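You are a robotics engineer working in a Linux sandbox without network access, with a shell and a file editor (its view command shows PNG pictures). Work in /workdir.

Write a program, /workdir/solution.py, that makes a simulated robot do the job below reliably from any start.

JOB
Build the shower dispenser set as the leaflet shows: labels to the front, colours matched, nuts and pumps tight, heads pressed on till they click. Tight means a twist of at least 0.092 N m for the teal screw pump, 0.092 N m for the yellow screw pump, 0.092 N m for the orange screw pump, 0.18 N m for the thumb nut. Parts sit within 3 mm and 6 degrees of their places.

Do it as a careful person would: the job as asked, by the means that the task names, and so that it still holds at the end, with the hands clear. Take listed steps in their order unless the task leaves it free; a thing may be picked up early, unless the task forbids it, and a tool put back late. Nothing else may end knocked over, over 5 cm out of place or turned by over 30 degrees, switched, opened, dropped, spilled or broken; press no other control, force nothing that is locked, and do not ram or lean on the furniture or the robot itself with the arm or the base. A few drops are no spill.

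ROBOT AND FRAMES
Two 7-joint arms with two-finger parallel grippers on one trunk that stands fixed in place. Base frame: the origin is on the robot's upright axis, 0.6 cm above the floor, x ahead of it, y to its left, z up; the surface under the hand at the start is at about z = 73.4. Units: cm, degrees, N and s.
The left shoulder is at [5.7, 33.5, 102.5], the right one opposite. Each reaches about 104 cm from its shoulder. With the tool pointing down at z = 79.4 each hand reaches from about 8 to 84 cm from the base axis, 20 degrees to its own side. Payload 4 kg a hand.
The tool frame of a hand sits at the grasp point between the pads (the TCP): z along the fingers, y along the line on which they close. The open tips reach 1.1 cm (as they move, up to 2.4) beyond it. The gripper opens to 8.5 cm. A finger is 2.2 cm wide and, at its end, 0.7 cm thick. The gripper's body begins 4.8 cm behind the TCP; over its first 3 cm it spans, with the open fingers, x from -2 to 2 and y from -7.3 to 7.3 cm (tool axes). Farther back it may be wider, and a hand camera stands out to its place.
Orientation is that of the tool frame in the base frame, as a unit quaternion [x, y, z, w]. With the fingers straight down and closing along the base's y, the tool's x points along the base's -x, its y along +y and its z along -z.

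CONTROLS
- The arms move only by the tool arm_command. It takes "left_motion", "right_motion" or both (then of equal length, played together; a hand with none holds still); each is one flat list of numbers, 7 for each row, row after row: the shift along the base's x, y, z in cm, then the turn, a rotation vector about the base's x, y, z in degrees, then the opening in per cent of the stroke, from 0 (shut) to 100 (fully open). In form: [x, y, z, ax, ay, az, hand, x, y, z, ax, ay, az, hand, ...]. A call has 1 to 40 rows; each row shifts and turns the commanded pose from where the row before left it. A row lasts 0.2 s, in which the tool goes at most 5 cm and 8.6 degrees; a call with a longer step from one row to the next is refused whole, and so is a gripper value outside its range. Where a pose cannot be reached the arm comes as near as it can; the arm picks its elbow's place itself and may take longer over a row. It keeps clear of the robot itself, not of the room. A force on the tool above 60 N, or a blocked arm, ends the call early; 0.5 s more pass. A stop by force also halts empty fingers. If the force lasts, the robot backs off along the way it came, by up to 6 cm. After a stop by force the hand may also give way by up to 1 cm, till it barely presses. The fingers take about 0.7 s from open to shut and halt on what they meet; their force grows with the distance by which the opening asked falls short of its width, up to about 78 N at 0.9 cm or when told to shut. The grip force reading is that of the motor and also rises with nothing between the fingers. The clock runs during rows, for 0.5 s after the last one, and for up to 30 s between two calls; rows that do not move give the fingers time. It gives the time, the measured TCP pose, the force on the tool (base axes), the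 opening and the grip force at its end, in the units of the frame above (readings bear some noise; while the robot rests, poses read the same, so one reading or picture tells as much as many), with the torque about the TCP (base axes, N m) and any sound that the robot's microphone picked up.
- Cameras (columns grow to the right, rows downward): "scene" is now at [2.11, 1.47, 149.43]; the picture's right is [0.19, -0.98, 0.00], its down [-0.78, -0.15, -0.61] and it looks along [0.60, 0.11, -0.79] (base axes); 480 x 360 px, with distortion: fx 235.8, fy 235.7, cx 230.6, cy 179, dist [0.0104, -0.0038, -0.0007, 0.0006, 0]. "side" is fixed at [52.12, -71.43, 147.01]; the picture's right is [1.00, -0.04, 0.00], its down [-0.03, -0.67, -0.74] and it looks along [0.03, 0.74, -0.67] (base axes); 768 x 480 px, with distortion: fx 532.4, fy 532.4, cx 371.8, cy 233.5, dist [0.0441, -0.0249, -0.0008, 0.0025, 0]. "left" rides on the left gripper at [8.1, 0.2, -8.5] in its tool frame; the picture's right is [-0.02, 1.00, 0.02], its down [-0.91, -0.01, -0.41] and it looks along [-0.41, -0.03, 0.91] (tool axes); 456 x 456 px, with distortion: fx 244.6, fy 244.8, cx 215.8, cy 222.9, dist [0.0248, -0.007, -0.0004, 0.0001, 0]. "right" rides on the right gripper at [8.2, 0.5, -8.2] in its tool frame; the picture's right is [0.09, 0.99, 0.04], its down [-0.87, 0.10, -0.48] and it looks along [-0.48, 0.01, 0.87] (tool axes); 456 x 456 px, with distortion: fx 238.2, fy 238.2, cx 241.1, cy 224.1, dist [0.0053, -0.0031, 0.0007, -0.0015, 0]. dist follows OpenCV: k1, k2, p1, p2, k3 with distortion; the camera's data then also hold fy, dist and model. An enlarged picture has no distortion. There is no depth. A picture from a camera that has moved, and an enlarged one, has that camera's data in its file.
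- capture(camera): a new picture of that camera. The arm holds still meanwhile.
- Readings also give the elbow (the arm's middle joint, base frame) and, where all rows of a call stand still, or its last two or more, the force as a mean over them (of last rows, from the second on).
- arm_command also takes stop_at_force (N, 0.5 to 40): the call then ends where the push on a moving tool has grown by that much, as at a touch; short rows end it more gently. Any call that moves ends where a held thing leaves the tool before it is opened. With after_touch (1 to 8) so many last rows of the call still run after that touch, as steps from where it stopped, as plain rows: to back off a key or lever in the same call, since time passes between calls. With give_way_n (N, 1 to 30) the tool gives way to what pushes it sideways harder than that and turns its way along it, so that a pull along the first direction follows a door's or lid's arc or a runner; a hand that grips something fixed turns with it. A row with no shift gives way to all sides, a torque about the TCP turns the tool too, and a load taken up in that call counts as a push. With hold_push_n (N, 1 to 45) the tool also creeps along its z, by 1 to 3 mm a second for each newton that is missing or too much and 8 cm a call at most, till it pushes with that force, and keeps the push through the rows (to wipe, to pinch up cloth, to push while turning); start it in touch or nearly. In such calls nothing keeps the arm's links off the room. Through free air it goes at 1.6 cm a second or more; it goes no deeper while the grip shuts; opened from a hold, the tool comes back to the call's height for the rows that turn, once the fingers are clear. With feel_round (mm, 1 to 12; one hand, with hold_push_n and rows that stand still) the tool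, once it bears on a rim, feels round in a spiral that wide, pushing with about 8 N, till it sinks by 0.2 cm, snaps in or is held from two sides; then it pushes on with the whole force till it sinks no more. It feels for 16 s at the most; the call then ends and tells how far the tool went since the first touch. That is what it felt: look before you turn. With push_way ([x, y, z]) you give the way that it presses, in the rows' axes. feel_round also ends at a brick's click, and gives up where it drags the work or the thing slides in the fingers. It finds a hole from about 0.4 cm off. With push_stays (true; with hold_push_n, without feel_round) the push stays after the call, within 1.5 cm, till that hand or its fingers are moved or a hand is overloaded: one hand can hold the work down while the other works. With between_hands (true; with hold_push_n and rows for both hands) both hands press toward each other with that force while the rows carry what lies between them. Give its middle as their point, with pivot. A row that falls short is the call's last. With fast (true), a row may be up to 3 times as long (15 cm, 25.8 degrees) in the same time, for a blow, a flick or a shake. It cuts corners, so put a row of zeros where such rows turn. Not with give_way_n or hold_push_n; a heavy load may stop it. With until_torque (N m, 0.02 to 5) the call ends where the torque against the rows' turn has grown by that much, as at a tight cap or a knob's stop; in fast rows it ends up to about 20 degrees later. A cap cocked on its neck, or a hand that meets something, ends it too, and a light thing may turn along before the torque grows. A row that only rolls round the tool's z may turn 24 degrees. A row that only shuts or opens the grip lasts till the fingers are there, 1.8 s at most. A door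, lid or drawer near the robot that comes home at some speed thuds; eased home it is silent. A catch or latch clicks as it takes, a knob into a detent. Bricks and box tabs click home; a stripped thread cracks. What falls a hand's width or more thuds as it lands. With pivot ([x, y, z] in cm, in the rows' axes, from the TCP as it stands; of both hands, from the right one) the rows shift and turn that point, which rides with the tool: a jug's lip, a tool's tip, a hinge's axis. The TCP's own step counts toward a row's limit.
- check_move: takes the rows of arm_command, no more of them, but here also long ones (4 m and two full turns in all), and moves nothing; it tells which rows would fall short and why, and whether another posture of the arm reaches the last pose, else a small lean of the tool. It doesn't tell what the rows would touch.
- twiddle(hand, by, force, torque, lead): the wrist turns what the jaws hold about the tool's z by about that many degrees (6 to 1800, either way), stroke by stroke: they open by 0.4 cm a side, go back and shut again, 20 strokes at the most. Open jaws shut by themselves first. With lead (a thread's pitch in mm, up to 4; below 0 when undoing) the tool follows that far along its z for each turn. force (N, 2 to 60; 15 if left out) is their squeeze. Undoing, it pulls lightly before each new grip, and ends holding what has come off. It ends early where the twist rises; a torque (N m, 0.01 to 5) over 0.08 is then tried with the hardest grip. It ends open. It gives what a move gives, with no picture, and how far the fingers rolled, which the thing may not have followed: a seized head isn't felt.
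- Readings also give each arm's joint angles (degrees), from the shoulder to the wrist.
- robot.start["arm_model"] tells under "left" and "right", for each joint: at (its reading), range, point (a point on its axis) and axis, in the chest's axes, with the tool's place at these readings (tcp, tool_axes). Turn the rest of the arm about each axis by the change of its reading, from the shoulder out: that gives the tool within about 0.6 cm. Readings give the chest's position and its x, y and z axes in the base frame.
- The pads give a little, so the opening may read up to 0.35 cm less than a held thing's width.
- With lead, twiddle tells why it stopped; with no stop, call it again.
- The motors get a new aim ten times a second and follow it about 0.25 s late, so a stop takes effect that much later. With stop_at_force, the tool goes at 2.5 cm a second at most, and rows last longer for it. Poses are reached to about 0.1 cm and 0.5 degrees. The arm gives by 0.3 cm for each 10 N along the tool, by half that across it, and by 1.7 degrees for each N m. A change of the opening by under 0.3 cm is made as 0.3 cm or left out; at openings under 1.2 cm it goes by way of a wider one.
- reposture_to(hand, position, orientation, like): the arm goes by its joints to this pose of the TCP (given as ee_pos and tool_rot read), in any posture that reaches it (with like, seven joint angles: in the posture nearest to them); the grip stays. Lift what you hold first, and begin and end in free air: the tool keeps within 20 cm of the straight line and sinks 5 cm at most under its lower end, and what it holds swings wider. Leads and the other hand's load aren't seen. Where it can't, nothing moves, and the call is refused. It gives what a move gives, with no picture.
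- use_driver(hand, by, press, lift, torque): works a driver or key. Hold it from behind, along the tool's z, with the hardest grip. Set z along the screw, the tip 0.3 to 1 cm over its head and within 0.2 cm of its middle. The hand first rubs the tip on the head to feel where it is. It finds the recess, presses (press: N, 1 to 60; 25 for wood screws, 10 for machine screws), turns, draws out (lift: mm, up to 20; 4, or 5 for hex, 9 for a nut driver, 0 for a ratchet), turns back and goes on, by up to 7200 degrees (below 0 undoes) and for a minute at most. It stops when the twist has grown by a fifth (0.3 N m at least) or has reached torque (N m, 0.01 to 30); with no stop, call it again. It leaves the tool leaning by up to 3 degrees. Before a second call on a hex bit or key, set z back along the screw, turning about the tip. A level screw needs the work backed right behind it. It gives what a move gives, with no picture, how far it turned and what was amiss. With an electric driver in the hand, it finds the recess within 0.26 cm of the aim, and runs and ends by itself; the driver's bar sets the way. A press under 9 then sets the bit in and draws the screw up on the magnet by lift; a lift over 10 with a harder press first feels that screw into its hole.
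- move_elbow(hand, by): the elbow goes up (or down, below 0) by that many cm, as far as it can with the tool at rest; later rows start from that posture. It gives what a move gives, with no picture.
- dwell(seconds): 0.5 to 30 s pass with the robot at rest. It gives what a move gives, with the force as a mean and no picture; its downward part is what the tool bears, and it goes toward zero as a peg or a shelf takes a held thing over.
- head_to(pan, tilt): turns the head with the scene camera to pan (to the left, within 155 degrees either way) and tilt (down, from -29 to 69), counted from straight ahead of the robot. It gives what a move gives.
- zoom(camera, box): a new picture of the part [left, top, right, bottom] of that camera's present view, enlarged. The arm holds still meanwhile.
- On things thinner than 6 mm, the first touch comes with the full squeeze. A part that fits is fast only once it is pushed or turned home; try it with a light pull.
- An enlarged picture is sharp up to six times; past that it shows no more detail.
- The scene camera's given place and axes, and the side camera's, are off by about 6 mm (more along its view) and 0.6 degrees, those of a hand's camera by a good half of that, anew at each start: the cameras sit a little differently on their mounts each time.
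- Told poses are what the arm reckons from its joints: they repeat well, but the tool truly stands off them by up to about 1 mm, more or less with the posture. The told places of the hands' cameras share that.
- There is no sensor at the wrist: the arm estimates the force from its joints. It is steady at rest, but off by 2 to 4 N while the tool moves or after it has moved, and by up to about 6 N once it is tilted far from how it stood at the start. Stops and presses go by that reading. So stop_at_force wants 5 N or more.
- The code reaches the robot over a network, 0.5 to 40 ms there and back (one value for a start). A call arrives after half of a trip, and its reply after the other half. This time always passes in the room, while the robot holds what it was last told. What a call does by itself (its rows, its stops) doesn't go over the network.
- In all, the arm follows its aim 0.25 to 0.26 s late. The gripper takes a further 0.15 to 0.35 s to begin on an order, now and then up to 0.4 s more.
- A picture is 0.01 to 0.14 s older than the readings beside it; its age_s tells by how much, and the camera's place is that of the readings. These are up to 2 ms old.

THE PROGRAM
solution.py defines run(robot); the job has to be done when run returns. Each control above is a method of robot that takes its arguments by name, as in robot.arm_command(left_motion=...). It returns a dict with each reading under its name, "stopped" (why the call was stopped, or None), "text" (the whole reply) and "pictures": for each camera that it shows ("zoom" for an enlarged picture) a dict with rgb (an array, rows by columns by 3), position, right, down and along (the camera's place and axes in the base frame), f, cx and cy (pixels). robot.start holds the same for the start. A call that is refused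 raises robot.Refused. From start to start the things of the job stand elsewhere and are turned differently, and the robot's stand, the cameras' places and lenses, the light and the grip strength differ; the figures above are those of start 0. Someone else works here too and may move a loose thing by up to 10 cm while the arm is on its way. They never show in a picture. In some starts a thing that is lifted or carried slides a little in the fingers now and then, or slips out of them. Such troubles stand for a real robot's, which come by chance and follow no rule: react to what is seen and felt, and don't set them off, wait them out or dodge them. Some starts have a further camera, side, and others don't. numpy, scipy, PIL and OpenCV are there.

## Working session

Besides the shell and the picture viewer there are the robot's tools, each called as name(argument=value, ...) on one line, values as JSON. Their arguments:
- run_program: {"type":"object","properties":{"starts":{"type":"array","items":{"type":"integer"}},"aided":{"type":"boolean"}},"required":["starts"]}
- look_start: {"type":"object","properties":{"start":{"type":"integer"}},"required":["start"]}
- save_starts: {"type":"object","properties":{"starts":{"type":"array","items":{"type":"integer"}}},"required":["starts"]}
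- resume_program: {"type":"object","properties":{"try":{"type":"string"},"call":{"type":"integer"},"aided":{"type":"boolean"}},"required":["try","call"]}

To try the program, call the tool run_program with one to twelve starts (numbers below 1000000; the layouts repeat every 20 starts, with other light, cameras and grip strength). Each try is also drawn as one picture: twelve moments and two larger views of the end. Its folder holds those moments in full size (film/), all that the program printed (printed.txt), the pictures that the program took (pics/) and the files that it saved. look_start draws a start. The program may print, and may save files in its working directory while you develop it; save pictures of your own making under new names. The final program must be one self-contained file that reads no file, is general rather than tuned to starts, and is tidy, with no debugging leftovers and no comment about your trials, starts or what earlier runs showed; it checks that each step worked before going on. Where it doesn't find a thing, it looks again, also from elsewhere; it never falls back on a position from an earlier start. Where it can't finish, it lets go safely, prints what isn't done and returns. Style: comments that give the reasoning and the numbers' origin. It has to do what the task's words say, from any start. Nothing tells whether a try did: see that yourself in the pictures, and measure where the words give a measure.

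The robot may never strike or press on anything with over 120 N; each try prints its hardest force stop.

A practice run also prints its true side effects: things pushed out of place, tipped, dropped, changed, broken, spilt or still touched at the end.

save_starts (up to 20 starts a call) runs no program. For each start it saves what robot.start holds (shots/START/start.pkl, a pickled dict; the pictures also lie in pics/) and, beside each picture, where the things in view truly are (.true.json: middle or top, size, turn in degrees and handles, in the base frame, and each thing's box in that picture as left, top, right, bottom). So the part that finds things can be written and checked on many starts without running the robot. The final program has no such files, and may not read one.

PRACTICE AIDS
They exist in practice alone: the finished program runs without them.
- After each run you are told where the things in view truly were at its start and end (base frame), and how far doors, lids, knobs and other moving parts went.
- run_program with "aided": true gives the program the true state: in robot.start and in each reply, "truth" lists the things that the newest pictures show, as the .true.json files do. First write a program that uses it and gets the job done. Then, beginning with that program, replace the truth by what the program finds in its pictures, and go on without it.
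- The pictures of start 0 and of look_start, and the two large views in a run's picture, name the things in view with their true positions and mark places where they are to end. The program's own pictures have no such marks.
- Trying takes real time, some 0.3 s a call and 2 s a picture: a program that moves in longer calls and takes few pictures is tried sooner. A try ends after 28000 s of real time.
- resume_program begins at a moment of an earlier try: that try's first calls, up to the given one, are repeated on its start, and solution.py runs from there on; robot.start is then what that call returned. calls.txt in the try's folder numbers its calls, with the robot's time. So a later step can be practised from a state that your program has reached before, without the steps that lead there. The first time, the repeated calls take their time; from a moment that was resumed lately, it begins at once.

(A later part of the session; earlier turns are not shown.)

```bash
cd /workdir && wc -l src/*.py && cat src/h_job.py
```

```text
   158 src/a_core.py
   311 src/b_arm.py
   399 src/c_edges.py
   248 src/d_shapes.py
   124 src/e_find.py
   452 src/f_plan.py
   428 src/g_look.py
   499 src/h_job.py
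  2619 total


# ---------------------------------------------------------------- the job

NIP = 14            # degrees at the end of a stroke that are kept for trying whether a screw part is tight
FIRM_PUSH = 44      # N: a push fit takes up to about 36, and the reading may be 6 off


class Job(Lookout):
    """Takes the parts and builds them in."""

    def __init__(self, robot):
        super().__init__(robot)
        self.last_seen = self.arms[0].pose.p        # where the search for a lost part begins

    def take_hold(self, part, grasp):
        """Grip the part, looking at it from high up and again just over it: it may have been moved meanwhile."""
        bench, arm = self.bench, grasp.arm
        hold, part.tried = part.body.pose.inv() @ grasp.tool, (*part.tried, grasp.tool)
        self.travel(arm, bench.cruising(arm, grasp.tool))
        if arm.opening < STROKE:
            arm.grip(STROKE)
        self.look(arm, part, 2.0, 12)
        tool = part.body.pose @ hold
        over = part.body.corners[:, 2].max() + 0.4 - lowest_tip(tool, grasp.width)
        arm.move(arm.drawn_in(tool.raised(over + 0.5)))
        self.look(arm, part, 0.5, 3)
        tool = bench.off_floor(part.body.pose @ hold, grasp.width, part.body)
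        arm.grip(grasp.width + grasp.spare)
        arm.settle(arm.drawn_in(tool.raised(over)), 0.1)
        # The force reading drifts while the arm moves, so a first stop may be a false one.
        if not (arm.feel_to(tool, 0.5) or arm.feel_to(tool, 0.2)):
            if arm.pose.p[2] - tool.p[2] > 0.35:        # nearer than that, the tips have only touched the table
                raise Setback("a finger met something on the way down")
            tool = tool.at_height(arm.pose.p[2] + 0.1)
        arm.settle(tool, 0.06)
        # They close in two steps, because fingers that shut on nothing would reach down into the table.
        for opening in (grasp.width - 0.6, 0):
            arm.grip(opening)
            if abs(arm.width - grasp.width) > min(0.3, 0.7 * grasp.width):      # the pads give by about that much
                raise Setback("the fingers did not close on it squarely")
        arm.load, arm.source, part.body = part.body.at(arm.pose.inv() @ part.body.pose), part.body.pose, None

    def pick(self, part, grasp):
        arm = grasp.arm
        self.take_hold(part, grasp)
        if not arm.feel_to(arm.pose.raised(part.kind.lift_at(arm.source)), 0.5, 15):
            self.let_go(arm, part)
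            raise Setback("it did not come up")

    def see_load(self, arm, kind):
        """See how the part sits in the fingers now. Returns whether it was seen."""
        # The fit is made in a frame between the pads, with y along the closing line and z along the part's axis.
        frame = Pose([0, 0, 1.5], turn([0, bearing(arm.load.pose.R[[2, 0], 2]), 0]))
        view = self.view_of(arm, arm.load, arm.pose(arm.load.around(0.8)))
        views, load = [view.within(view.tool @ frame)], arm.load.at(frame.inv() @ arm.load.pose)
        # Flat sides lie square on the pads, but what is held by a round neck or body can spin.
        spin = 20 if kind in (HEAD, FLASK) and arm.width < 3 else 2 * bool(kind.period)
        still, share = align(load, views, [0.2, 0.2, 0.05, 1, 2, spin, 0], np.zeros(3))
        # It can slide two ways between the pads, and pitch. One picture tells that poorly, so it has to be evident.
        slid, slid_share = best_of(align(still, views, [far, 0.1, far, 1, 16 * far, spin, 0], np.zeros(3))
                                   for far in (0.5, 1.3))
        if max(share, slid_share) > 0.3:
            arm.load = load.at(frame @ (slid if slid_share > share + 0.05 else still).pose)
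        return max(share, slid_share) > 0.3

    def see_stand(self, arm, kind, seat):
        """See exactly where the stand is from the hand that is about to put something into it.

        The parts in it have some play; an enlarged view of the seat makes the one that matters count the most.
        """
        stand, radius = self.bench.stand, abs(kind.shape.corners[:, 0]).max() + 1.5
        near_seat = stand(seat.p + lattice((-radius, radius), (-radius, radius), (-1.5, 1.5)))
        views = [self.view_of(arm, stand), self.view_of(arm, stand, near_seat)]
        still, share = align(stand, views, [0.3, 0.3, 0, 0, 0, 0, 0])
        moved, moved_share = align(stand, views, [2, 2, 0, 0, 0, 8, 0], stand(seat.p))
        if max(share, moved_share) < 0.3:
            raise Setback("the stand has moved")
        self.bench.stand = moved if moved_share > share + 0.06 else still

    def seat_pose(self, seat):
        """A seat, which is given in the stand's model, in the base frame."""
        stand = self.bench.stand
        return Pose(stand(seat.p), stand.pose.R @ seat.R)

    def let_go(self, arm, part, by=0.9):
        """Open by a little only, since other parts are close; but past 1.2 cm, under which the jaws overshoot."""
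        part.body, arm.load = arm.load.at(arm.pose @ arm.load.pose), None
        arm.grip(max(arm.width + by, 1.3))

    def withdraw(self, arm, body):
        """Lift the open fingers clear of the body."""
        rise = body.corners[:, 2].max() + 1.2 - lowest_tip(arm.pose, arm.width)
        arm.feel_to(arm.drawn_in(arm.pose.raised(rise)), 0.5, 15)

    def set_down(self, arm, part, place):
        """Put the load down on the table, in this pose."""
        def aim():
            return self.bench.off_floor(place @ arm.load.pose.inv(), arm.width, arm.load.at(place))

        lift = part.kind.lift_at(place)
        self.travel(arm, aim().raised(lift + 1))
        self.see_load(arm, part.kind)
        arm.move(aim().raised(lift - 0.5), step=1)
        arm.settle(aim().raised(lift - 0.5))
        arm.feel_to(aim().raised(0.05), 0.15, 8)
        self.let_go(arm, part, 1.5)
        self.withdraw(arm, part.body)
        part.body = part.body.at(place)

    def put_back(self, arm, part):
        """Set the load down where it came from or, if that has failed, at the easiest free place."""
        bench, (place, arm.source) = self.bench, (arm.source, None)

        def is_clear(pose):
            return bench.room(pose(arm.load(arm.load.shape.samples[:, :3]))).min() > 0.3

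        # It has to come straight up out of whatever it is in; if it doesn't, it is left there.
        rise = next(by for by in itertools.count() if is_clear(arm.pose.raised(by)))
        if rise:
            arm.feel_to(arm.pose.raised(rise + 0.5), 0.5, 20)
        if not is_clear(arm.pose):
            return self.let_go(arm, part)
        if place is None:
            places = bench.free_places(part, arm.load.at(arm.pose @ arm.load.pose), int(part.kind is PUMP))
            place = min(places, key=lambda place: strain(arm, place @ arm.load.pose.inv(), 3))
        self.set_down(arm, part, place)

    def fetch(self, part, seats):
        """Take up the part so that it can go into one of the seats, setting it down on the way if need be."""
        bench, kind = self.bench, part.kind
        for _ in range(6):
            level, goals = upset(part.body.pose) * (kind is not PUMP), [self.seat_pose(seat) for seat in seats]
            if level or (kind is FLASK and not self.read_label(part)):
                grasp = bench.plan_move(part, bench.free_places(part, part.body, max(level - 1, 0)), False)
            else:
                grasp = bench.plan_move(part, goals, True)
            self.pick(part, grasp)
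            if grasp.goal in goals:
                return grasp.arm, seats[goals.index(grasp.goal)]
            self.set_down(grasp.arm, part, grasp.goal)
        raise Setback("it does not come to lie so that it can be put in")

    def aim(self, arm, seat):
        """The tool pose that has the load in its seat."""
        return self.seat_pose(seat) @ arm.load.pose.inv()

    def insert(self, arm, part, seat):
        """Carry the load to its seat, put it in and let go."""
        kind, above = part.kind, seat.raised(part.kind.entry + 0.4)
        self.travel(arm, self.aim(arm, above).raised(1.1))
        for _ in range(3):
            if not self.see_load(arm, kind):
                raise Setback("it has shifted too far in the fingers")
            self.see_stand(arm, kind, seat)
            arm.move(self.aim(arm, above), step=1)
            arm.settle(self.aim(arm, above))
            if self.put_on_stem(arm, part, seat) if kind is HEAD else self.lower(arm, kind, seat.raised(kind.drop)):
                proud = (arm.pose.p[2] - self.aim(arm, seat).p[2]) * (kind in (NUT, PUMP, HEAD))
                self.let_go(arm, part, 0.5 if kind is GRID else 0.9)
                part.body = part.body.at(self.seat_pose(seat).raised(proud))
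                return
            arm.feel_to(arm.pose.at_height(self.aim(arm, above).p[2] + 1.1), 0.5, 20)
        raise Setback("it does not go in")

    def lower(self, arm, kind, seat):
        """Feel the part down into its seat; on a rim, try a little to each side. Returns whether it is in."""
        # A pump's thin tube has plenty of room in the neck; only the last 1.6 cm have to be true.
        if kind is PUMP and arm.feel_to(self.aim(arm, seat).raised(1.8), 0.5):
            arm.settle(self.aim(arm, seat).raised(1.8))
        # The seats leave about 0.1 cm of play, and the aim is good to about as much.
        nudges = [Pose()] * 2 + [Pose(0.13 * heading(angle)) for angle in (0, 180, 120, 300, 240, 60)]
        if kind is BAR:     # with one end on its stud, the other may miss by twice that
            nudges += [upright((0, 0, 0), yaw) for yaw in (0.5, -0.5, 1, -1)]
        for k, nudge in enumerate(nudges):
            if k == 1:
                self.see_load(arm, kind)
            aim = self.aim(arm, seat @ nudge)
            if k > 1:
                arm.settle(aim.at_height(arm.pose.p[2] + 0.2))
            # A screw part is set right down on its thread; a pump's may begin up to a lead higher.
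            arm.feel_to(aim.raised(-0.3 if kind.lead else 0.03), 0.12, 9 if k else 6)
            if arm.pose.p[2] - aim.p[2] < (0.6 if kind is PUMP else 0.25):
                return True
        return False

    def bear_down(self, arm, part, aim, enough):
        """Push a head down toward the aim, harder step by step, till it clicks or the push is `enough`."""
        clicks, asked, push = self.link.clicks, arm.pose, 0.0
        while not (part.fast or push > FIRM_PUSH or asked.p[2] < aim.p[2] - 5 or enough(push)):
            # The arm gives by 0.6 to 1.4 cm for each 10 N, the more the farther it reaches, and it lets up
            # when it has given by 3 cm. So just short of that, what is left of the push comes in one step.
            given, row = arm.pose.p[2] - asked.p[2], step_between(arm.pose, aim)
            row[2] = -np.clip(given * (FIRM_PUSH / max(push, 1) - 1), 0.4, 2.2) if given > 2.5 else -0.4
            stopped = arm.send([row])["stopped"]
            asked, push = asked.moved(row[:3]).turned(row[3:]), arm.reading("contact_force")[2]
            part.fast = self.link.clicks > clicks
            if stopped:
                return
        arm.send([step_between(asked, arm.pose) / 5] * 5)       # ease off, so as not to spring on letting go

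    def put_on_stem(self, arm, part, seat):
        """Set the gripped head on its stem and push as hard as the pads allow. Returns whether it is on."""
        clicks = self.link.clicks
        arm.feel_to(self.aim(arm, seat), 0.1, 5)
        # Once it has clicked it turns only with the pump, so its spout has to point the right way first.
        self.see_load(arm, HEAD)
        aim, part.fast = self.aim(arm, seat), self.link.clicks > clicks
        if angle_between(aim, arm.pose, 360) > 3 or norm((aim.p - arm.pose.p)[:2]) > 0.25:
            return part.fast
        # Pushed with over half the grip's force, it slides, rolls and pitches between the pads. A step adds 6 N.
        self.bear_down(arm, part, aim, lambda push: push + 6 > 0.4 * arm.reading("gripper_force"))
        return part.fast or arm.pose.p[2] - aim.p[2] < HEAD.entry * arm.load.size

    def on_stem(self, part, place):
        """Whether a head sticks on its stem, wherever its spout points."""
        off = part.body.pose.p - self.bench.stand(place)
        return norm(off[:2]) < 0.4 and abs(off[2]) < HEAD.entry and part.body.pose.tilt < 20

    def straighten(self, part, seat):
        """Grip a head that sticks part of the way on, turn it true and push again. Returns the arm that did it."""
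        grasp = self.bench.plan(part, part.body.pose, [self.seat_pose(seat)], True)
        if grasp is None:
            raise Setback("neither arm can get at it")
        arm = grasp.arm
        self.take_hold(part, grasp)
        for _ in range(2):
            arm.settle(self.aim(arm, seat).at_height(arm.pose.p[2]))
            if self.put_on_stem(arm, part, seat):
                break
        self.let_go(arm, part)
        return arm

    def press_home(self, part, seat, at_hand):
        """Press on a head's top with the shut fingers till it clicks. Returns the arm that did it."""
        def askew(_):
            """Whether it has swung round on its stem, or is gone."""
            view = self.view_of(arm, part.body, part.body.around(1.0))
            body, share = align(part.body, [view], [0.1, 0.1, 0.4, 0, 0, 10, 0])
            return share < 0.33 or abs(wrap(body.pose.yaw - self.bench.stand.pose.yaw)) > 3.5

        self.withdraw(at_hand, part.body)
        part.body = part.body.at(self.seat_pose(seat).at_height(part.body.pose.p[2]))
        arm, tool = self.bench.plan_pressing(part, at_hand)
        on_head, part.tried = part.body.pose.inv() @ tool, (*part.tried, tool)
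        self.travel(arm, tool.raised(1.5))
        arm.grip(0)
        self.see_stand(arm, HEAD, seat)
        part.body = part.body.at(self.seat_pose(seat).at_height(part.body.pose.p[2]))
        aim = self.seat_pose(seat) @ on_head
        arm.settle(aim.raised(HEAD.entry + 0.2))
        clicks = self.link.clicks
        arm.feel_to(aim.raised(-0.2), 0.1, 5)
        part.fast = self.link.clicks > clicks
        self.bear_down(arm, part, aim, askew)
        if not part.fast:
            raise Setback("it has not clicked")
        return arm

    def screw(self, part, seat, at_hand):
        """Turn the part home, while the other hand keeps the light stand from turning. Returns the arm that did it."""
        proud = max(0, part.body.pose.p[2] - seat.p[2])
        grasp, stroke, brace = self.bench.plan_screwing(part, proud, at_hand)
        arm, helper, part.tried = grasp.arm, brace.arm, (*part.tried, brace.way[-1])
        if arm is at_hand and min(arm.pose.tilt, grasp.tool.tilt) > 177:        # it only has to roll round the part
            arm.move(grasp.tool)
        else:
            if at_hand:
                self.withdraw(at_hand, part.body)
            self.travel(arm, arm.drawn_in(grasp.tool.at_height(part.body.corners[:, 2].max() + 3.2)))
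            arm.grip(STROKE)
            believed = part.body.pose.p
            self.look(arm, part, 0.4, 0, max(0, proud - part.kind.drop))      # it may have sunk when it was let go
            grasp.tool = grasp.tool.moved(part.body.pose.p - believed)
            proud = max(0, part.body.pose.p[2] - seat.p[2])
            arm.grip(grasp.width + 1.2)
            arm.slip_to(grasp.tool)
        clear, beside, against = brace.way
        helper.grip(STROKE)
        self.cruise(helper, clear)
        helper.slip_to(beside)
        helper.settle(against, 0.06)
        self.turn_home(part, grasp, stroke, proud)
        helper.move(beside, clear, step=1)
        self.park(helper)
        return arm

    def turn_home(self, part, grasp, stroke, proud):
        """Screw the part, which stands `proud` over its seat, down in strokes, till it is surely tight."""
        arm, lead, twists = grasp.arm, part.kind.lead * part.body.size, [0.0]
        lowest, home = grasp.tool.raised(-proud), part.body.pose.raised(-proud)
        axis = grasp.tool.inv()(part.body(part.kind.holds[0].point))
        tight = max(part.kind.tight, 0.14)      # less can't be told from a part that turns freely
        to_go = 360 * proud / lead + 1000       # the thread may need up to two turns to catch
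        doubt = 0.15 + max(0, proud - part.kind.drop)       # of its height: within that it may be home at any moment
        while to_go > 0:
            arm.settle(lowest.raised(proud), 0.06, 2)
            went, far = 0.0, proud > lead * stroke / 360 + doubt
            if twists[-1] < tight:
                arm.grip(grasp.width - 0.35)        # about half the hardest grip is enough to run it down
                if far:
                    went = -arm.swivel(axis, -stroke, -lead * stroke / 360)
                else:
                    went = self.wind(arm, axis, stroke - NIP, lead, proud)
                proud = max(0, proud - lead * went / 360)
                part.body, part.fast = part.body.at(home.raised(proud)), True
            if far or (proud and went > stroke - 2 * NIP):
                arm.grip(grasp.width + 0.8)
            else:
                twists.append(self.nip_up(arm, axis, grasp.width))
            # One measurement is good to 0.07 N m: it has to be three times that over the mark, or come twice.
            if twists[-1] > tight + 0.2 or min(twists[-2:]) > tight:
                return
            arm.swivel(axis, went)
            to_go -= went + NIP
        raise Setback("it does not get tight")

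    def wind(self, arm, axis, angle, lead, proud):
        """Turn in short steps till the twist rises, following the thread by `proud` at most. Returns the angle.

        Between slipping pads the part would roll sideways and take the stand along. A stop by torque
        is no help: it turns the hand back a little, and so undoes the part.
        """
        went, twists = 0.0, [arm.twist] * 2
        while went < angle - 4 and twists[-1] < np.median(twists[-6:-1]) + 0.2:
            step = min(16, angle - went)
            went -= arm.swivel(axis, -step, -lead * step / 360 * (lead * went / 360 < proud))
            twists.append(arm.twist)
        return went

    def nip_up(self, arm, axis, width):
        """With the hardest grip turn on in small steps, let go and turn back. Returns the highest twist taken."""
        def twist_after(angle):
            arm.swivel(axis, angle)
            return arm.twist

        arm.grip(0)
        wound, went = [arm.twist], 0
        # A tight part takes 0.2 N m more for each degree. Far more than is asked might strip the thread.
        while went < NIP and wound[-1] < 0.5:
            step = 2 if wound[-1] < 0.25 else 1
            wound.append(twist_after(-step))
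            went += step
        held = abs(arm.width - width) < 0.35
        arm.grip(width + 0.8)
        if not held:
            raise Setback("it has slid out from between the pads")
        zero = np.mean([twist_after(went / 4 + wag) for wag in (1, -1, 1, -1)])
        # Each move puts the reading off anew, by 0.06 N m, so the highest of n is about 0.04 ln n too high.
        return max(wound) - 0.04 * np.log(len(wound)) - zero

    def sits(self, part, place, slack=0.0):
        """Whether the part is in its seat, within the job's 0.3 cm and 6 degrees, or at most `slack` above it."""
        seat, pose = self.seat_pose(Pose(place)), part.body.pose
        off = pose.p - seat.p
        return (norm(off[:2]) < 0.3 and -0.6 < off[2] < 0.28 + slack
                and angle_between(seat, pose, part.kind.period) < 6)

    def check(self, arm, part, place):
        """Look at the part and the stand from two sides, or from three if in doubt."""
        bench, seat = self.bench, self.bench.stand.pose.inv() @ part.body.pose
        seat.p = np.array(place)
        # Telling the height takes viewpoints 60 degrees apart; at full stretch, the arm at hand doesn't have them.
        if sum(viewer is arm for viewer, _ in self.viewpoints(part.body.pose.p, [12])) < 4:
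            arm = next(self.go_round(part.body.pose.p, (7, 12), np.zeros(3)))
        arm.move(bench.cruising(arm, arm.pose))
        arm.grip(STROKE)
        options = [pose for _, pose in self.viewpoints(part.body.pose.p, (12, 7, 2), [arm])]
        front = bench.stand.pose.R[:, 1] * -0.4 * (part.kind is FLASK)
        doubt = [0.4, 0.4, 0.6, 3, 3, 25 if part.kind is HEAD else 4 * bool(part.kind.period), 0]
        wide, close = [], []

        def merit(pose):
            """A good viewpoint is well away from the earlier ones, in front of a label, and quick to reach."""
            eye = pose(arm.mount.p)
            apart = min(12, *(norm(eye - view.pose.p) for view in close))
            return apart + front @ eye - abs(arm.roll(pose) - arm.roll_now) / 100

        for _ in range(3):
            wide.append(self.view_of(arm, bench.stand, bench.stand.around(0.5)))
            close.append(self.view_of(arm, part.body, part.body.around(1.0)))
            if len(close) > 1:
                self.refit_stand(wide)
                part.body, share = align(part.body.at(self.seat_pose(seat)), close, doubt)
                if part.kind is FLASK:
                    votes = sum(self.label_votes(part, view) for view in close)
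                    if votes[0] < -0.2 or votes[1:].max() > max(0.2, votes[0]):
                        raise Setback("its label is not at the front")
                if share > 0.35 and self.sits(part, place):
                    return
            if len(close) < 3 and options:
                self.travel(arm, max(options, key=merit))
        raise Setback("it does not sit right")

    def install(self, part, place):
        """Do whatever is still needed for the part to sit at this place on the stand, and check it."""
        kind, arm = part.kind, None
        if part.body is None or part in self.doubtful:
            self.find(part, self.last_seen, self.seat_pose(Pose(place)))
        self.last_seen = part.body.pose.p
        # Pulling at a part that is fast would lift the whole stand.
        part.fast = part.fast and norm(part.body.pose.p - self.bench.stand(place)) < 1.5
        in_place = part.fast or self.sits(part, place, (kind.drop + kind.lead) * bool(kind.lead))
        if in_place and kind is FLASK:
            in_place = self.read_label(part) and abs(wrap(part.body.pose.yaw - self.bench.stand.pose.yaw)) < 45
        if kind is HEAD and not part.fast and self.on_stem(part, place):
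            arm = self.straighten(part, Pose(place))
        elif in_place:
            part.body = part.body.at(self.seat_pose(Pose(place)).at_height(part.body.pose.p[2]))
        else:
            period = 360 if kind is FLASK else kind.period or 30
            arm, seat = self.fetch(part, [upright(place, yaw) for yaw in range(0, 360, period)])
            self.insert(arm, part, seat)
        self.last_seen = part.body.pose.p
        if kind.lead:
            arm = self.screw(part, self.seat_pose(Pose(place)), arm)
        elif kind is HEAD and not part.fast:
            arm = self.press_home(part, Pose(place), arm)
        if arm:
            self.withdraw(arm, part.body)
        self.check(arm, part, place)
        stand = self.bench.stand
        self.bench.stand = Body(stand.shape.holding(kind.shape, np.array(place)), stand.pose, stand.size)
        self.bench.things.remove(part)

    def steps(self):
        """The parts and their places on the stand, in the leaflet's order."""
        row = list(zip(self.order, (-PITCH, 0, PITCH)))
        return [("drip dish", (0, DISH_Y, PLATE)), ("bamboo grid", (0, DISH_Y, PLATE + DISH_FLOOR)),
                *((f"{colour} flask", (x, ROW_Y, PLATE)) for colour, x in row),
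                ("lock bar", (0, ROW_Y, BAR_SEAT)),
                ("first thumb nut", (-POST_X, ROW_Y, BAR_SEAT + BAR_THICK)),
                ("second thumb nut", (POST_X, ROW_Y, BAR_SEAT + BAR_THICK)),
                *((f"{colour} pump", (x, ROW_Y, PUMP_SEAT)) for colour, x in row),
                *((f"{colour} head", (x, ROW_Y, HEAD_SEAT)) for colour, x in row)]

    def clear_hands(self, part):
        """Put back what is held, and lift the open fingers out of whatever they are at."""
        for arm in self.arms:
            if arm.load is not None:
                self.put_back(arm, part)
            if arm.opening < min(arm.width + 0.3, STROKE):
                arm.grip(max(arm.width + 0.8, 1.3))
            if arm.pose.p[2] < self.bench.table + HEADROOM:
                ends = [arm.drawn_in(arm.pose.raised(3)), arm.pose.backed(3)]
                room = [self.bench.clearance(next(arm.legs([end], 0.7))[1:], arm.width).min() for end in ends]
                arm.feel_to(ends[np.argmax(room)], 0.5, 25)

    def persist(self, part, place):
        """Install the part; after a setback, take stock of the table and try again."""
        for attempt in range(12):
            try:
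                if attempt:
                    self.clear_hands(part)
                    self.doubtful.add(part)
                    self.survey()
                return self.install(part, place)
            except Setback as setback:
                print(f"{part.name}: {setback}")
                if isinstance(setback, Slip):
                    self.last_seen = setback.place
        raise Setback(f"the {part.name} could not be fitted")

    def get_ready(self):
        """Calibrate the cameras and find everything."""
        for _ in range(4):
            try:
                for arm in self.arms:
                    self.calibrate(arm)
                return self.survey()
            except Setback as setback:
                print(setback)
        raise Setback("the things could not be made out")

    def unfitted(self):
        names = [name for name, _ in self.steps()] if self.order else self.things
        return [thing for thing in map(self.things.get, names) if thing in self.bench.things and thing.kind.holds]

    def stand_back(self):
        """Put down what is still held, and take both hands away from the work."""
        for _ in range(3):
            try:
                self.clear_hands(next(iter(self.unfitted()), None))
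                return self.park_both()
            except Setback as setback:
                print(setback)


def run(robot):
    job = Job(robot)
    try:
        job.get_ready()
        for name, place in job.steps():
            job.persist(job.things[name], place)
    except Exception as trouble:        # whatever it is, the hands must end safely
        print(f"Giving up: {trouble}")
    job.stand_back()
    left = [part.name for part in job.unfitted()]
    print("Not fitted: " + ", ".join(left) if left else "The set is built.")
```

```bash
cd /workdir && cat dev/x11.py dev/log.py dev/xr.py mk hl
```

```text
def run(robot):
    quiet(); job=restore(robot,'/workdir/runs/051_start239/state_orange_pump.pkl')
    bear=Job.bear_down; modes=['twist','dwell','rock']
    def trial(s,arm,part,aim,enough):
        if arm.load is None: return bear(s,arm,part,aim,enough)
        mode=modes[COLOURS.index(part.paint)]; out=['BEAR',part.name,arm.side,mode,'w',arm.width]; clicks=s.link.clicks
        def tr(tag):
            arm.photo(); T=[t for t in s.link.now['truth'] if NAMES.get(t['name'])==part.name]; P=[t['yaw'] for t in s.link.now['truth'] if NAMES.get(t['name'])==part.paint+' pump']
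            out.append('%s%.2f:%.0f<%.0f,%.0f,%.1f|%s>'%(tag,arm.pose.p[2]-aim.p[2],arm.reading('contact_force')[2],wrap(T[0]['yaw']-s.bench.stand.pose.yaw),T[0].get('tilt',0),T[0]['foot_top_z'][1]-s.bench.stand((0,0,HEAD_SEAT+HEAD_TOP))[2],P and int(P[0])))
        asked=arm.pose
        for k in range(9):
            if arm.pose.p[2]-aim.p[2]<0.4 or s.link.clicks>clicks: break
            row=step_between(arm.pose,aim); row[2]=-0.3*(arm.reading('contact_force')[2]<(11 if k<6 else 16))
            arm.send([row]); asked=asked.moved(row[:3]).turned(row[3:]); tr('')
            if arm.reading('contact_force')[2]>7:
                w=np.r_[0,0,0,{'twist':UP,'dwell':0*UP,'rock':arm.pose.R[:,0]*.8}[mode]]
                if mode=='rock': w[:3]=np.cross(np.radians(w[3:]),arm.pose.p-arm.pose(arm.load((0,0,.2))))
                arm.send([w*a for a in (2.5,0,-5,0,5,0,-5,0,2.5)]); tr('~')
        arm.send([step_between(asked, arm.pose) / 5] * 5); tr('='); part.fast=s.link.clicks>clicks; print(*out)
    Job.bear_down=trial
    ins=Job.install
    def few(s,*a):
        if len(_SB)>=1: raise RuntimeError("enough")
        return ins(s,*a)
    Job.install=few
    finish(job)

np.set_printoptions(precision=2,suppress=True,linewidth=200)
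import sys, traceback
_align=align; _N=[0]; _CALLS=[0]
def _draw(v,*bs):
    k=2 if v.rgb.shape[1]<700 else 1
    im=cv2.resize((255*(v.rgb/255.)**0.75).astype(np.uint8),None,fx=k,fy=k,interpolation=cv2.INTER_CUBIC)
    for b in bs:
        if b is None: continue
        _,pix,_,w=b.trace(v)
        for p in pix[w>0]: cv2.circle(im,tuple(int(x) for x in np.round(((p+.5)*k-.5)*16)),10*k,(255,0,0),-1,cv2.LINE_AA,4)
    return im
def align(body,views,doubt,pivot=None,paint=None):
    t=time.process_time(); b,q=_align(body,views,doubt,pivot,paint)
    who=sys._getframe(1).f_code.co_name
    if views[0].tool is None or who=='rated': return b,q
    _N[0]+=1
    print('   fit%03d %s q=%.2f'%(_N[0],who,q),'d',step_between(body.pose,b.pose),'at',b.pose.p,'yaw %.1f size %.3f %.1fs'%(b.pose.yaw,b.size,time.process_time()-t))
    cv2.imwrite('fit%03d.jpg'%_N[0],np.hstack([_draw(v,b) for v in views[:4]])[...,::-1])
    return b,q
_adj=adjust_cameras
def adjust_cameras(body,cams):
    b,c=_adj(body,cams); print('adjust z %.2f size %.4f'%(b.pose.p[2],b.size),[turn_of(x.R) for x in c]); return b,c
_call=Link.call
VERBOSE=[False]; QUIET=[False]
def _logged(self,name,**a):
    r=_call(self,name,**a); _CALLS[0]+=1
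    if name not in('zoom','capture'):
        odd=[l for l in r['text'].split('\n') if not l.startswith(('t:','left_','right_','chest','head pan','left joints allow','right joints allow'))]
        side=a.get('hand') or ('left' if 'left_motion' in a else 'right')
        if (odd and not (QUIET[0] and 'torque' in odd[0] and len(odd)==1)) or VERBOSE[0]: print('   #%d t=%.0f %s'%(_CALLS[0],r.get('t',0),name),{k:v for k,v in a.items() if 'motion' not in k},side[0],r.get(side+'_ee_pos'),'F',r.get(side+'_contact_force'),'M',r.get(side+'_moment'),'w',r.get(side+'_grip_width'),r.get(side+'_gripper_force'),' | '.join(odd).replace("the force on the tool changed by as much as was asked; the commanded pose now lies on the row's line, as far along as the tool got",'force'))
    return r
Link.call=_logged
def spy(cls,name,after):
    f=getattr(cls,name)
    def g(self,*a,**k):
        r=f(self,*a,**k); after(self,r,*a); return r
    setattr(cls,name,g)
def pp(p): return '%s yaw %.0f tilt %.0f'%(p.p,p.yaw,p.tilt)
_V={}
spy(Lookout,'overview',lambda s,r:(_V.update(over=r),pickle.dump(dumpv(r),open('lastover.pkl','wb'))))
def _survey(s,r):
    _N[0]+=1; v=_V['over']
    cv2.imwrite('fit%03d.jpg'%_N[0],_draw(v,*s.bench.bodies())[...,::-1]); pickle.dump(dumpv(v),open('over%03d.pkl'%_N[0],'wb'))
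    print('survey fit%03d'%_N[0],s.order,'missing',[t.name for t in s.bench.things if t.body is None],'doubtful',[t.name for t in s.doubtful])
spy(Lookout,'survey',_survey)
_unw=Arm.unwind
def _u(s,h):
    a=s.reading('joint angles'); _unw(s,h); print('UNWIND',s.side,a,s.reading('joint angles'))
Arm.unwind=_u
spy(Lookout,'locate_lying',lambda s,r,t,views,fallen,*a:print('%s(%d) %.2f'%(t.name,fallen,best_of(r)[1]),end='; '))
spy(Lookout,'recognise',lambda s,r,*a:print('best %.2f'%r[1],end='; '))
spy(Lookout,'tell_colours',lambda s,r,views:_V.update(views=views))
def _inspect(s,r,part,region,seat):
    r=r[0]
    if not any(s.viewpoints(np.r_[region.mean(0)[:2],s.bench.table],[22])): return
    _N[0]+=1; cv2.imwrite('fit%03d.jpg'%_N[0],np.hstack([_draw(v,r) for v in _V['views']])[...,::-1])
    pickle.dump(([dumpv(v) for v in _V['views']],part.name,region,state(s)),open('insp%03d.pkl'%_N[0],'wb'))
    print('inspect fit%03d'%_N[0],part.name,r and pp(r.pose))
spy(Lookout,'inspect',_inspect)
spy(Bench,'route',lambda s,r,arm,end:arm.load and print('   route',[tuple(int(x) for x in p.p-[0,0,s.table]) for p in [arm.pose]+r]))
spy(Lookout,'label_votes',lambda s,r,part,v:print('   votes',r,[round(float(f),2) for _,_,f in s.faces_shown(part.body,v.pose.p,v.shows)]))
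spy(Bench,'plan_move',lambda s,g,part,goals,*a:print('plan',part.name,g.arm.side,'cost %.1f w %.1f lean %.0f'%(g.cost,g.width,180-g.tool.tilt),'' if g.goal in goals else 'RELAY','to',pp(g.goal)))
spy(Bench,'plan_screwing',lambda s,r,part,proud,a:print('screw',r[0].arm.side,r[1],'lean %.0f'%(180-r[0].tool.tilt),'proud %.2f'%proud,'brace %.0f/%.0f,%.0f'%(norm(r[2].way[2].p-r[0].tool.p),180-r[2].way[2].tilt,np.degrees(np.arcsin((r[2].way[1].p-r[2].way[2].p)[2]/0.7)))))
_th=Job.turn_home
def _turn_home(s,part,grasp,*a):
    arm=grasp.arm; sw,gr=arm.swivel,arm.grip; tot=[0]; p0=part.body(part.kind.holds[0].point); ax=grasp.tool.inv()(p0)
    def yaws():
        T=s.link.now.get('truth') or []
        return ''.join('<%.0f>'%t['yaw'] for t in T if 'stand' in t['name'] or (('nut' in t['name'] or 'screw' in t['name']) and norm(np.array(t['centre'][:2])-part.body.pose.p[:2])<1))
    def swivel(axis,angle,*b,**k):
        r=sw(axis,angle,*b,**k); tot[0]-=r*(angle<0)
        if angle<0: print('%s%.0f'%('%.0f:'%-r if r<-18 else '',100*arm.twist),end=' ')
        return r
    def grip(w):
        t=arm.twist; r=gr(w)
        if w>grasp.width: print('| total %.0f e%.2f'%(tot[0],norm((arm.pose(ax)-p0)[:2])),end='')
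        else: print(' tw' if w else ' H',end=' ')
        return r
    arm.swivel,arm.grip=swivel,grip; QUIET[0]=True
    try: _th(s,part,grasp,*a)
    finally: del arm.swivel,arm.grip; QUIET[0]=False
Job.turn_home=_turn_home
spy(Job,'nip_up',lambda s,r,*a:print(' NIP %.2f'%r))
spy(Job,'lower',lambda s,r,arm,k,seat:print('   lower',r,step_between(s.aim(arm,seat),arm.pose),arm.reading('contact_force')))
spy(Bench,'plan_pressing',lambda s,r,part,a:print('prod',r[0].side,'lean %.0f aside %.0f reach %.0f'%(180-r[1].tilt,wrap(yaw_and_lean(r[1])[0]-part.body.pose.yaw-90),norm((r[1].p-r[0].shoulder)[:2]))))
spy(Job,'put_on_stem',lambda s,r,arm,part,seat:print("   press",r,part.fast,step_between(s.aim(arm,seat),arm.pose),arm.reading('contact_force')))
spy(Job,'sits',lambda s,r,part,place,*a:a or print('check',part.name,r,pp(s.seat_pose(Pose(place)).inv()@part.body.pose)))
_bd=Job.bear_down
def _bear(s,arm,part,aim,enough):
    send=arm.send
    def tr():
        if 'truth' not in s.link.now: return ''
        arm.photo(); T=[t for t in s.link.now['truth'] if NAMES.get(t['name'])==part.name]
        return T and '<%.0f,%.0f,%.1f>'%(wrap(T[0]['yaw']-s.bench.stand.pose.yaw),T[0].get('tilt',0),T[0]['foot_top_z'][1]-s.bench.stand((0,0,HEAD_SEAT+HEAD_TOP))[2])
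    def loud(rows):
        r=send(rows); d=step_between(aim,arm.pose); out.append('%.2f:%.0f(%.0f)%s'%(d[2],arm.reading('contact_force')[2],10*norm(d[3:]),tr())); return r
    arm.send=loud; out=['BEAR',part.name,arm.side,'grip %.0f'%arm.reading('gripper_force') if arm.load else 'tips',tr()]
    try: _bd(s,arm,part,aim,enough)
    finally: del arm.send; print(*out,part.fast)
Job.bear_down=_bear
def state(job):
    b=job.bench; f=lambda x:None if x is None else (x.pose.p,x.pose.R,x.size)
    return dict(top=b.top,table=b.table,stand=f(b.stand),order=job.order,things={p.name:(f(p.body),p.fast) for p in b.things},doubtful=[t.name for t in job.doubtful],last=job.last_seen,
      arms=[(a.correction.p,a.correction.R,a.told_mount.p,a.told_mount.R,a.opening,f(a.load),a.source and (a.source.p,a.source.R)) for a in job.arms],calls=_CALLS[0],
      now={k:v for k,v in job.link.now.items() if k!='pictures'})
def save(job,tag):
    pickle.dump(state(job),open(f'state_{tag}.pkl','wb'))
    print('== saved',tag,'call',_CALLS[0],'t',job.link.now['t'])
def restore(robot,path,d=None):
    import os
    d=d or pickle.load(open(path,'rb')); now=dict(robot.start)
    robot.start.update(pickle.load(open(os.path.dirname(path)+'/start.pkl','rb'))); job=Job(robot); job.link.now.update(d['now']); job.link.now.update({k:v for k,v in now.items() if k!='pictures'})
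    g=lambda sh,x:None if x is None else Body(sh,Pose(x[0],x[1]),x[2])
    b=job.bench; b.table=d['table']; b.top=d['top']; job.order=d['order']; job.last_seen=d['last']; shape=STAND.shape
    for name,place in job.steps():
        if name not in d['things']: shape=shape.holding(job.things[name].kind.shape,np.array(place)); b.things.remove(job.things[name])
    b.stand=g(shape,d['stand']); job.doubtful={job.things[n] for n in d['doubtful']}
    d['things'].setdefault('rest',(None,0))
    for p in b.things: p.body=g(p.kind.shape,d['things'][p.name][0]); p.fast=bool(d['things'][p.name][1])
    left=[job.things[n] for n,_ in job.steps() if n in d['things']]
    for a,x in zip(job.arms,d['arms']):
        a.correction=Pose(x[0],x[1]); a.told_mount=Pose(x[2],x[3]); a.opening=x[4]; a.load=None if x[5] is None else g(left[0].kind.shape,x[5]); a.source=x[6] and Pose(*x[6])
    _CALLS[0]=d['calls']
    return job
def quiet():
    sys.stdout=open('log.txt','w',buffering=1)
def say(*a):
    print(*a); print(*a,file=sys.__stderr__)
_inst=Job.install; _SB=[]
def _install(self,part,place):
    try: _inst(self,part,place)
    except Setback as e:
        _SB.append(f'{part.name}: {e}'); print('SETBACK',''.join(traceback.format_tb(e.__traceback__)[-3:]).replace('\n',' ')[:600])
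        if isinstance(e,Slip): self.last_seen=e.place
        save(self,'sb%d'%len(_SB)); raise
    save(self,part.name.replace(' ','_'))
Job.install=_install
def finish(job,only=None):
    t0=time.time(); pickle.dump({k:v for k,v in job.link.robot.start.items()},open('start.pkl','wb'))
    try:
        if job.order is None: job.get_ready(); save(job,'ready')
        for name,place in job.steps():
            if job.things[name] in job.bench.things:
                job.persist(job.things[name],place)
                if name==only: break
        for a in job.arms: job.park(a)
        say('DONE',_SB,'%.0fs'%(time.time()-t0))
    except Exception as e:
        print(traceback.format_exc()); say('FAILED',repr(e),_SB)
def run(robot):
    import glob
    quiet()
    for f in sorted(glob.glob('/workdir/runs/0[2-9]*/state_*.pkl'),reverse=True):
        n=pickle.load(open(f,'rb'))['now']
        if abs(n['t']-robot.start['t'])<3 and norm(np.subtract(n['left_joint angles'],robot.start['left_joint angles']))<3 and norm(np.subtract(n['right_joint angles'],robot.start['right_joint angles']))<3: break
    else: return say('no state',robot.start['t'])
    say('resume',f); job=restore(robot,f)
    if '_sb' in f:
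        first=[1]; ins0=Job.install
        def once(s,*a):
            if first: first.pop(); raise Setback('resumed')
            return ins0(s,*a)
        Job.install=once
    ins=Job.install
    def few(s,*a):
        if len(_SB)>=4: raise RuntimeError("enough")
        return ins(s,*a)
    Job.install=few
    finish(job)
#!/bin/sh
cd /workdir; if [ -z "$1" ]; then cat src/*.py > solution.py; else cat src/*.py dev/common.py dev/aid.py dev/log.py dev/$1.py > solution.py; fi; python -c "import solution"
#!/bin/sh
grep -h "^BEAR\|^prod\|^check.*head\|^[a-z]* head:\|^plan.*head\|thud\|inspect fit.*\[" /workdir/runs/$1/log.txt | cut -c1-${2:-330}
```

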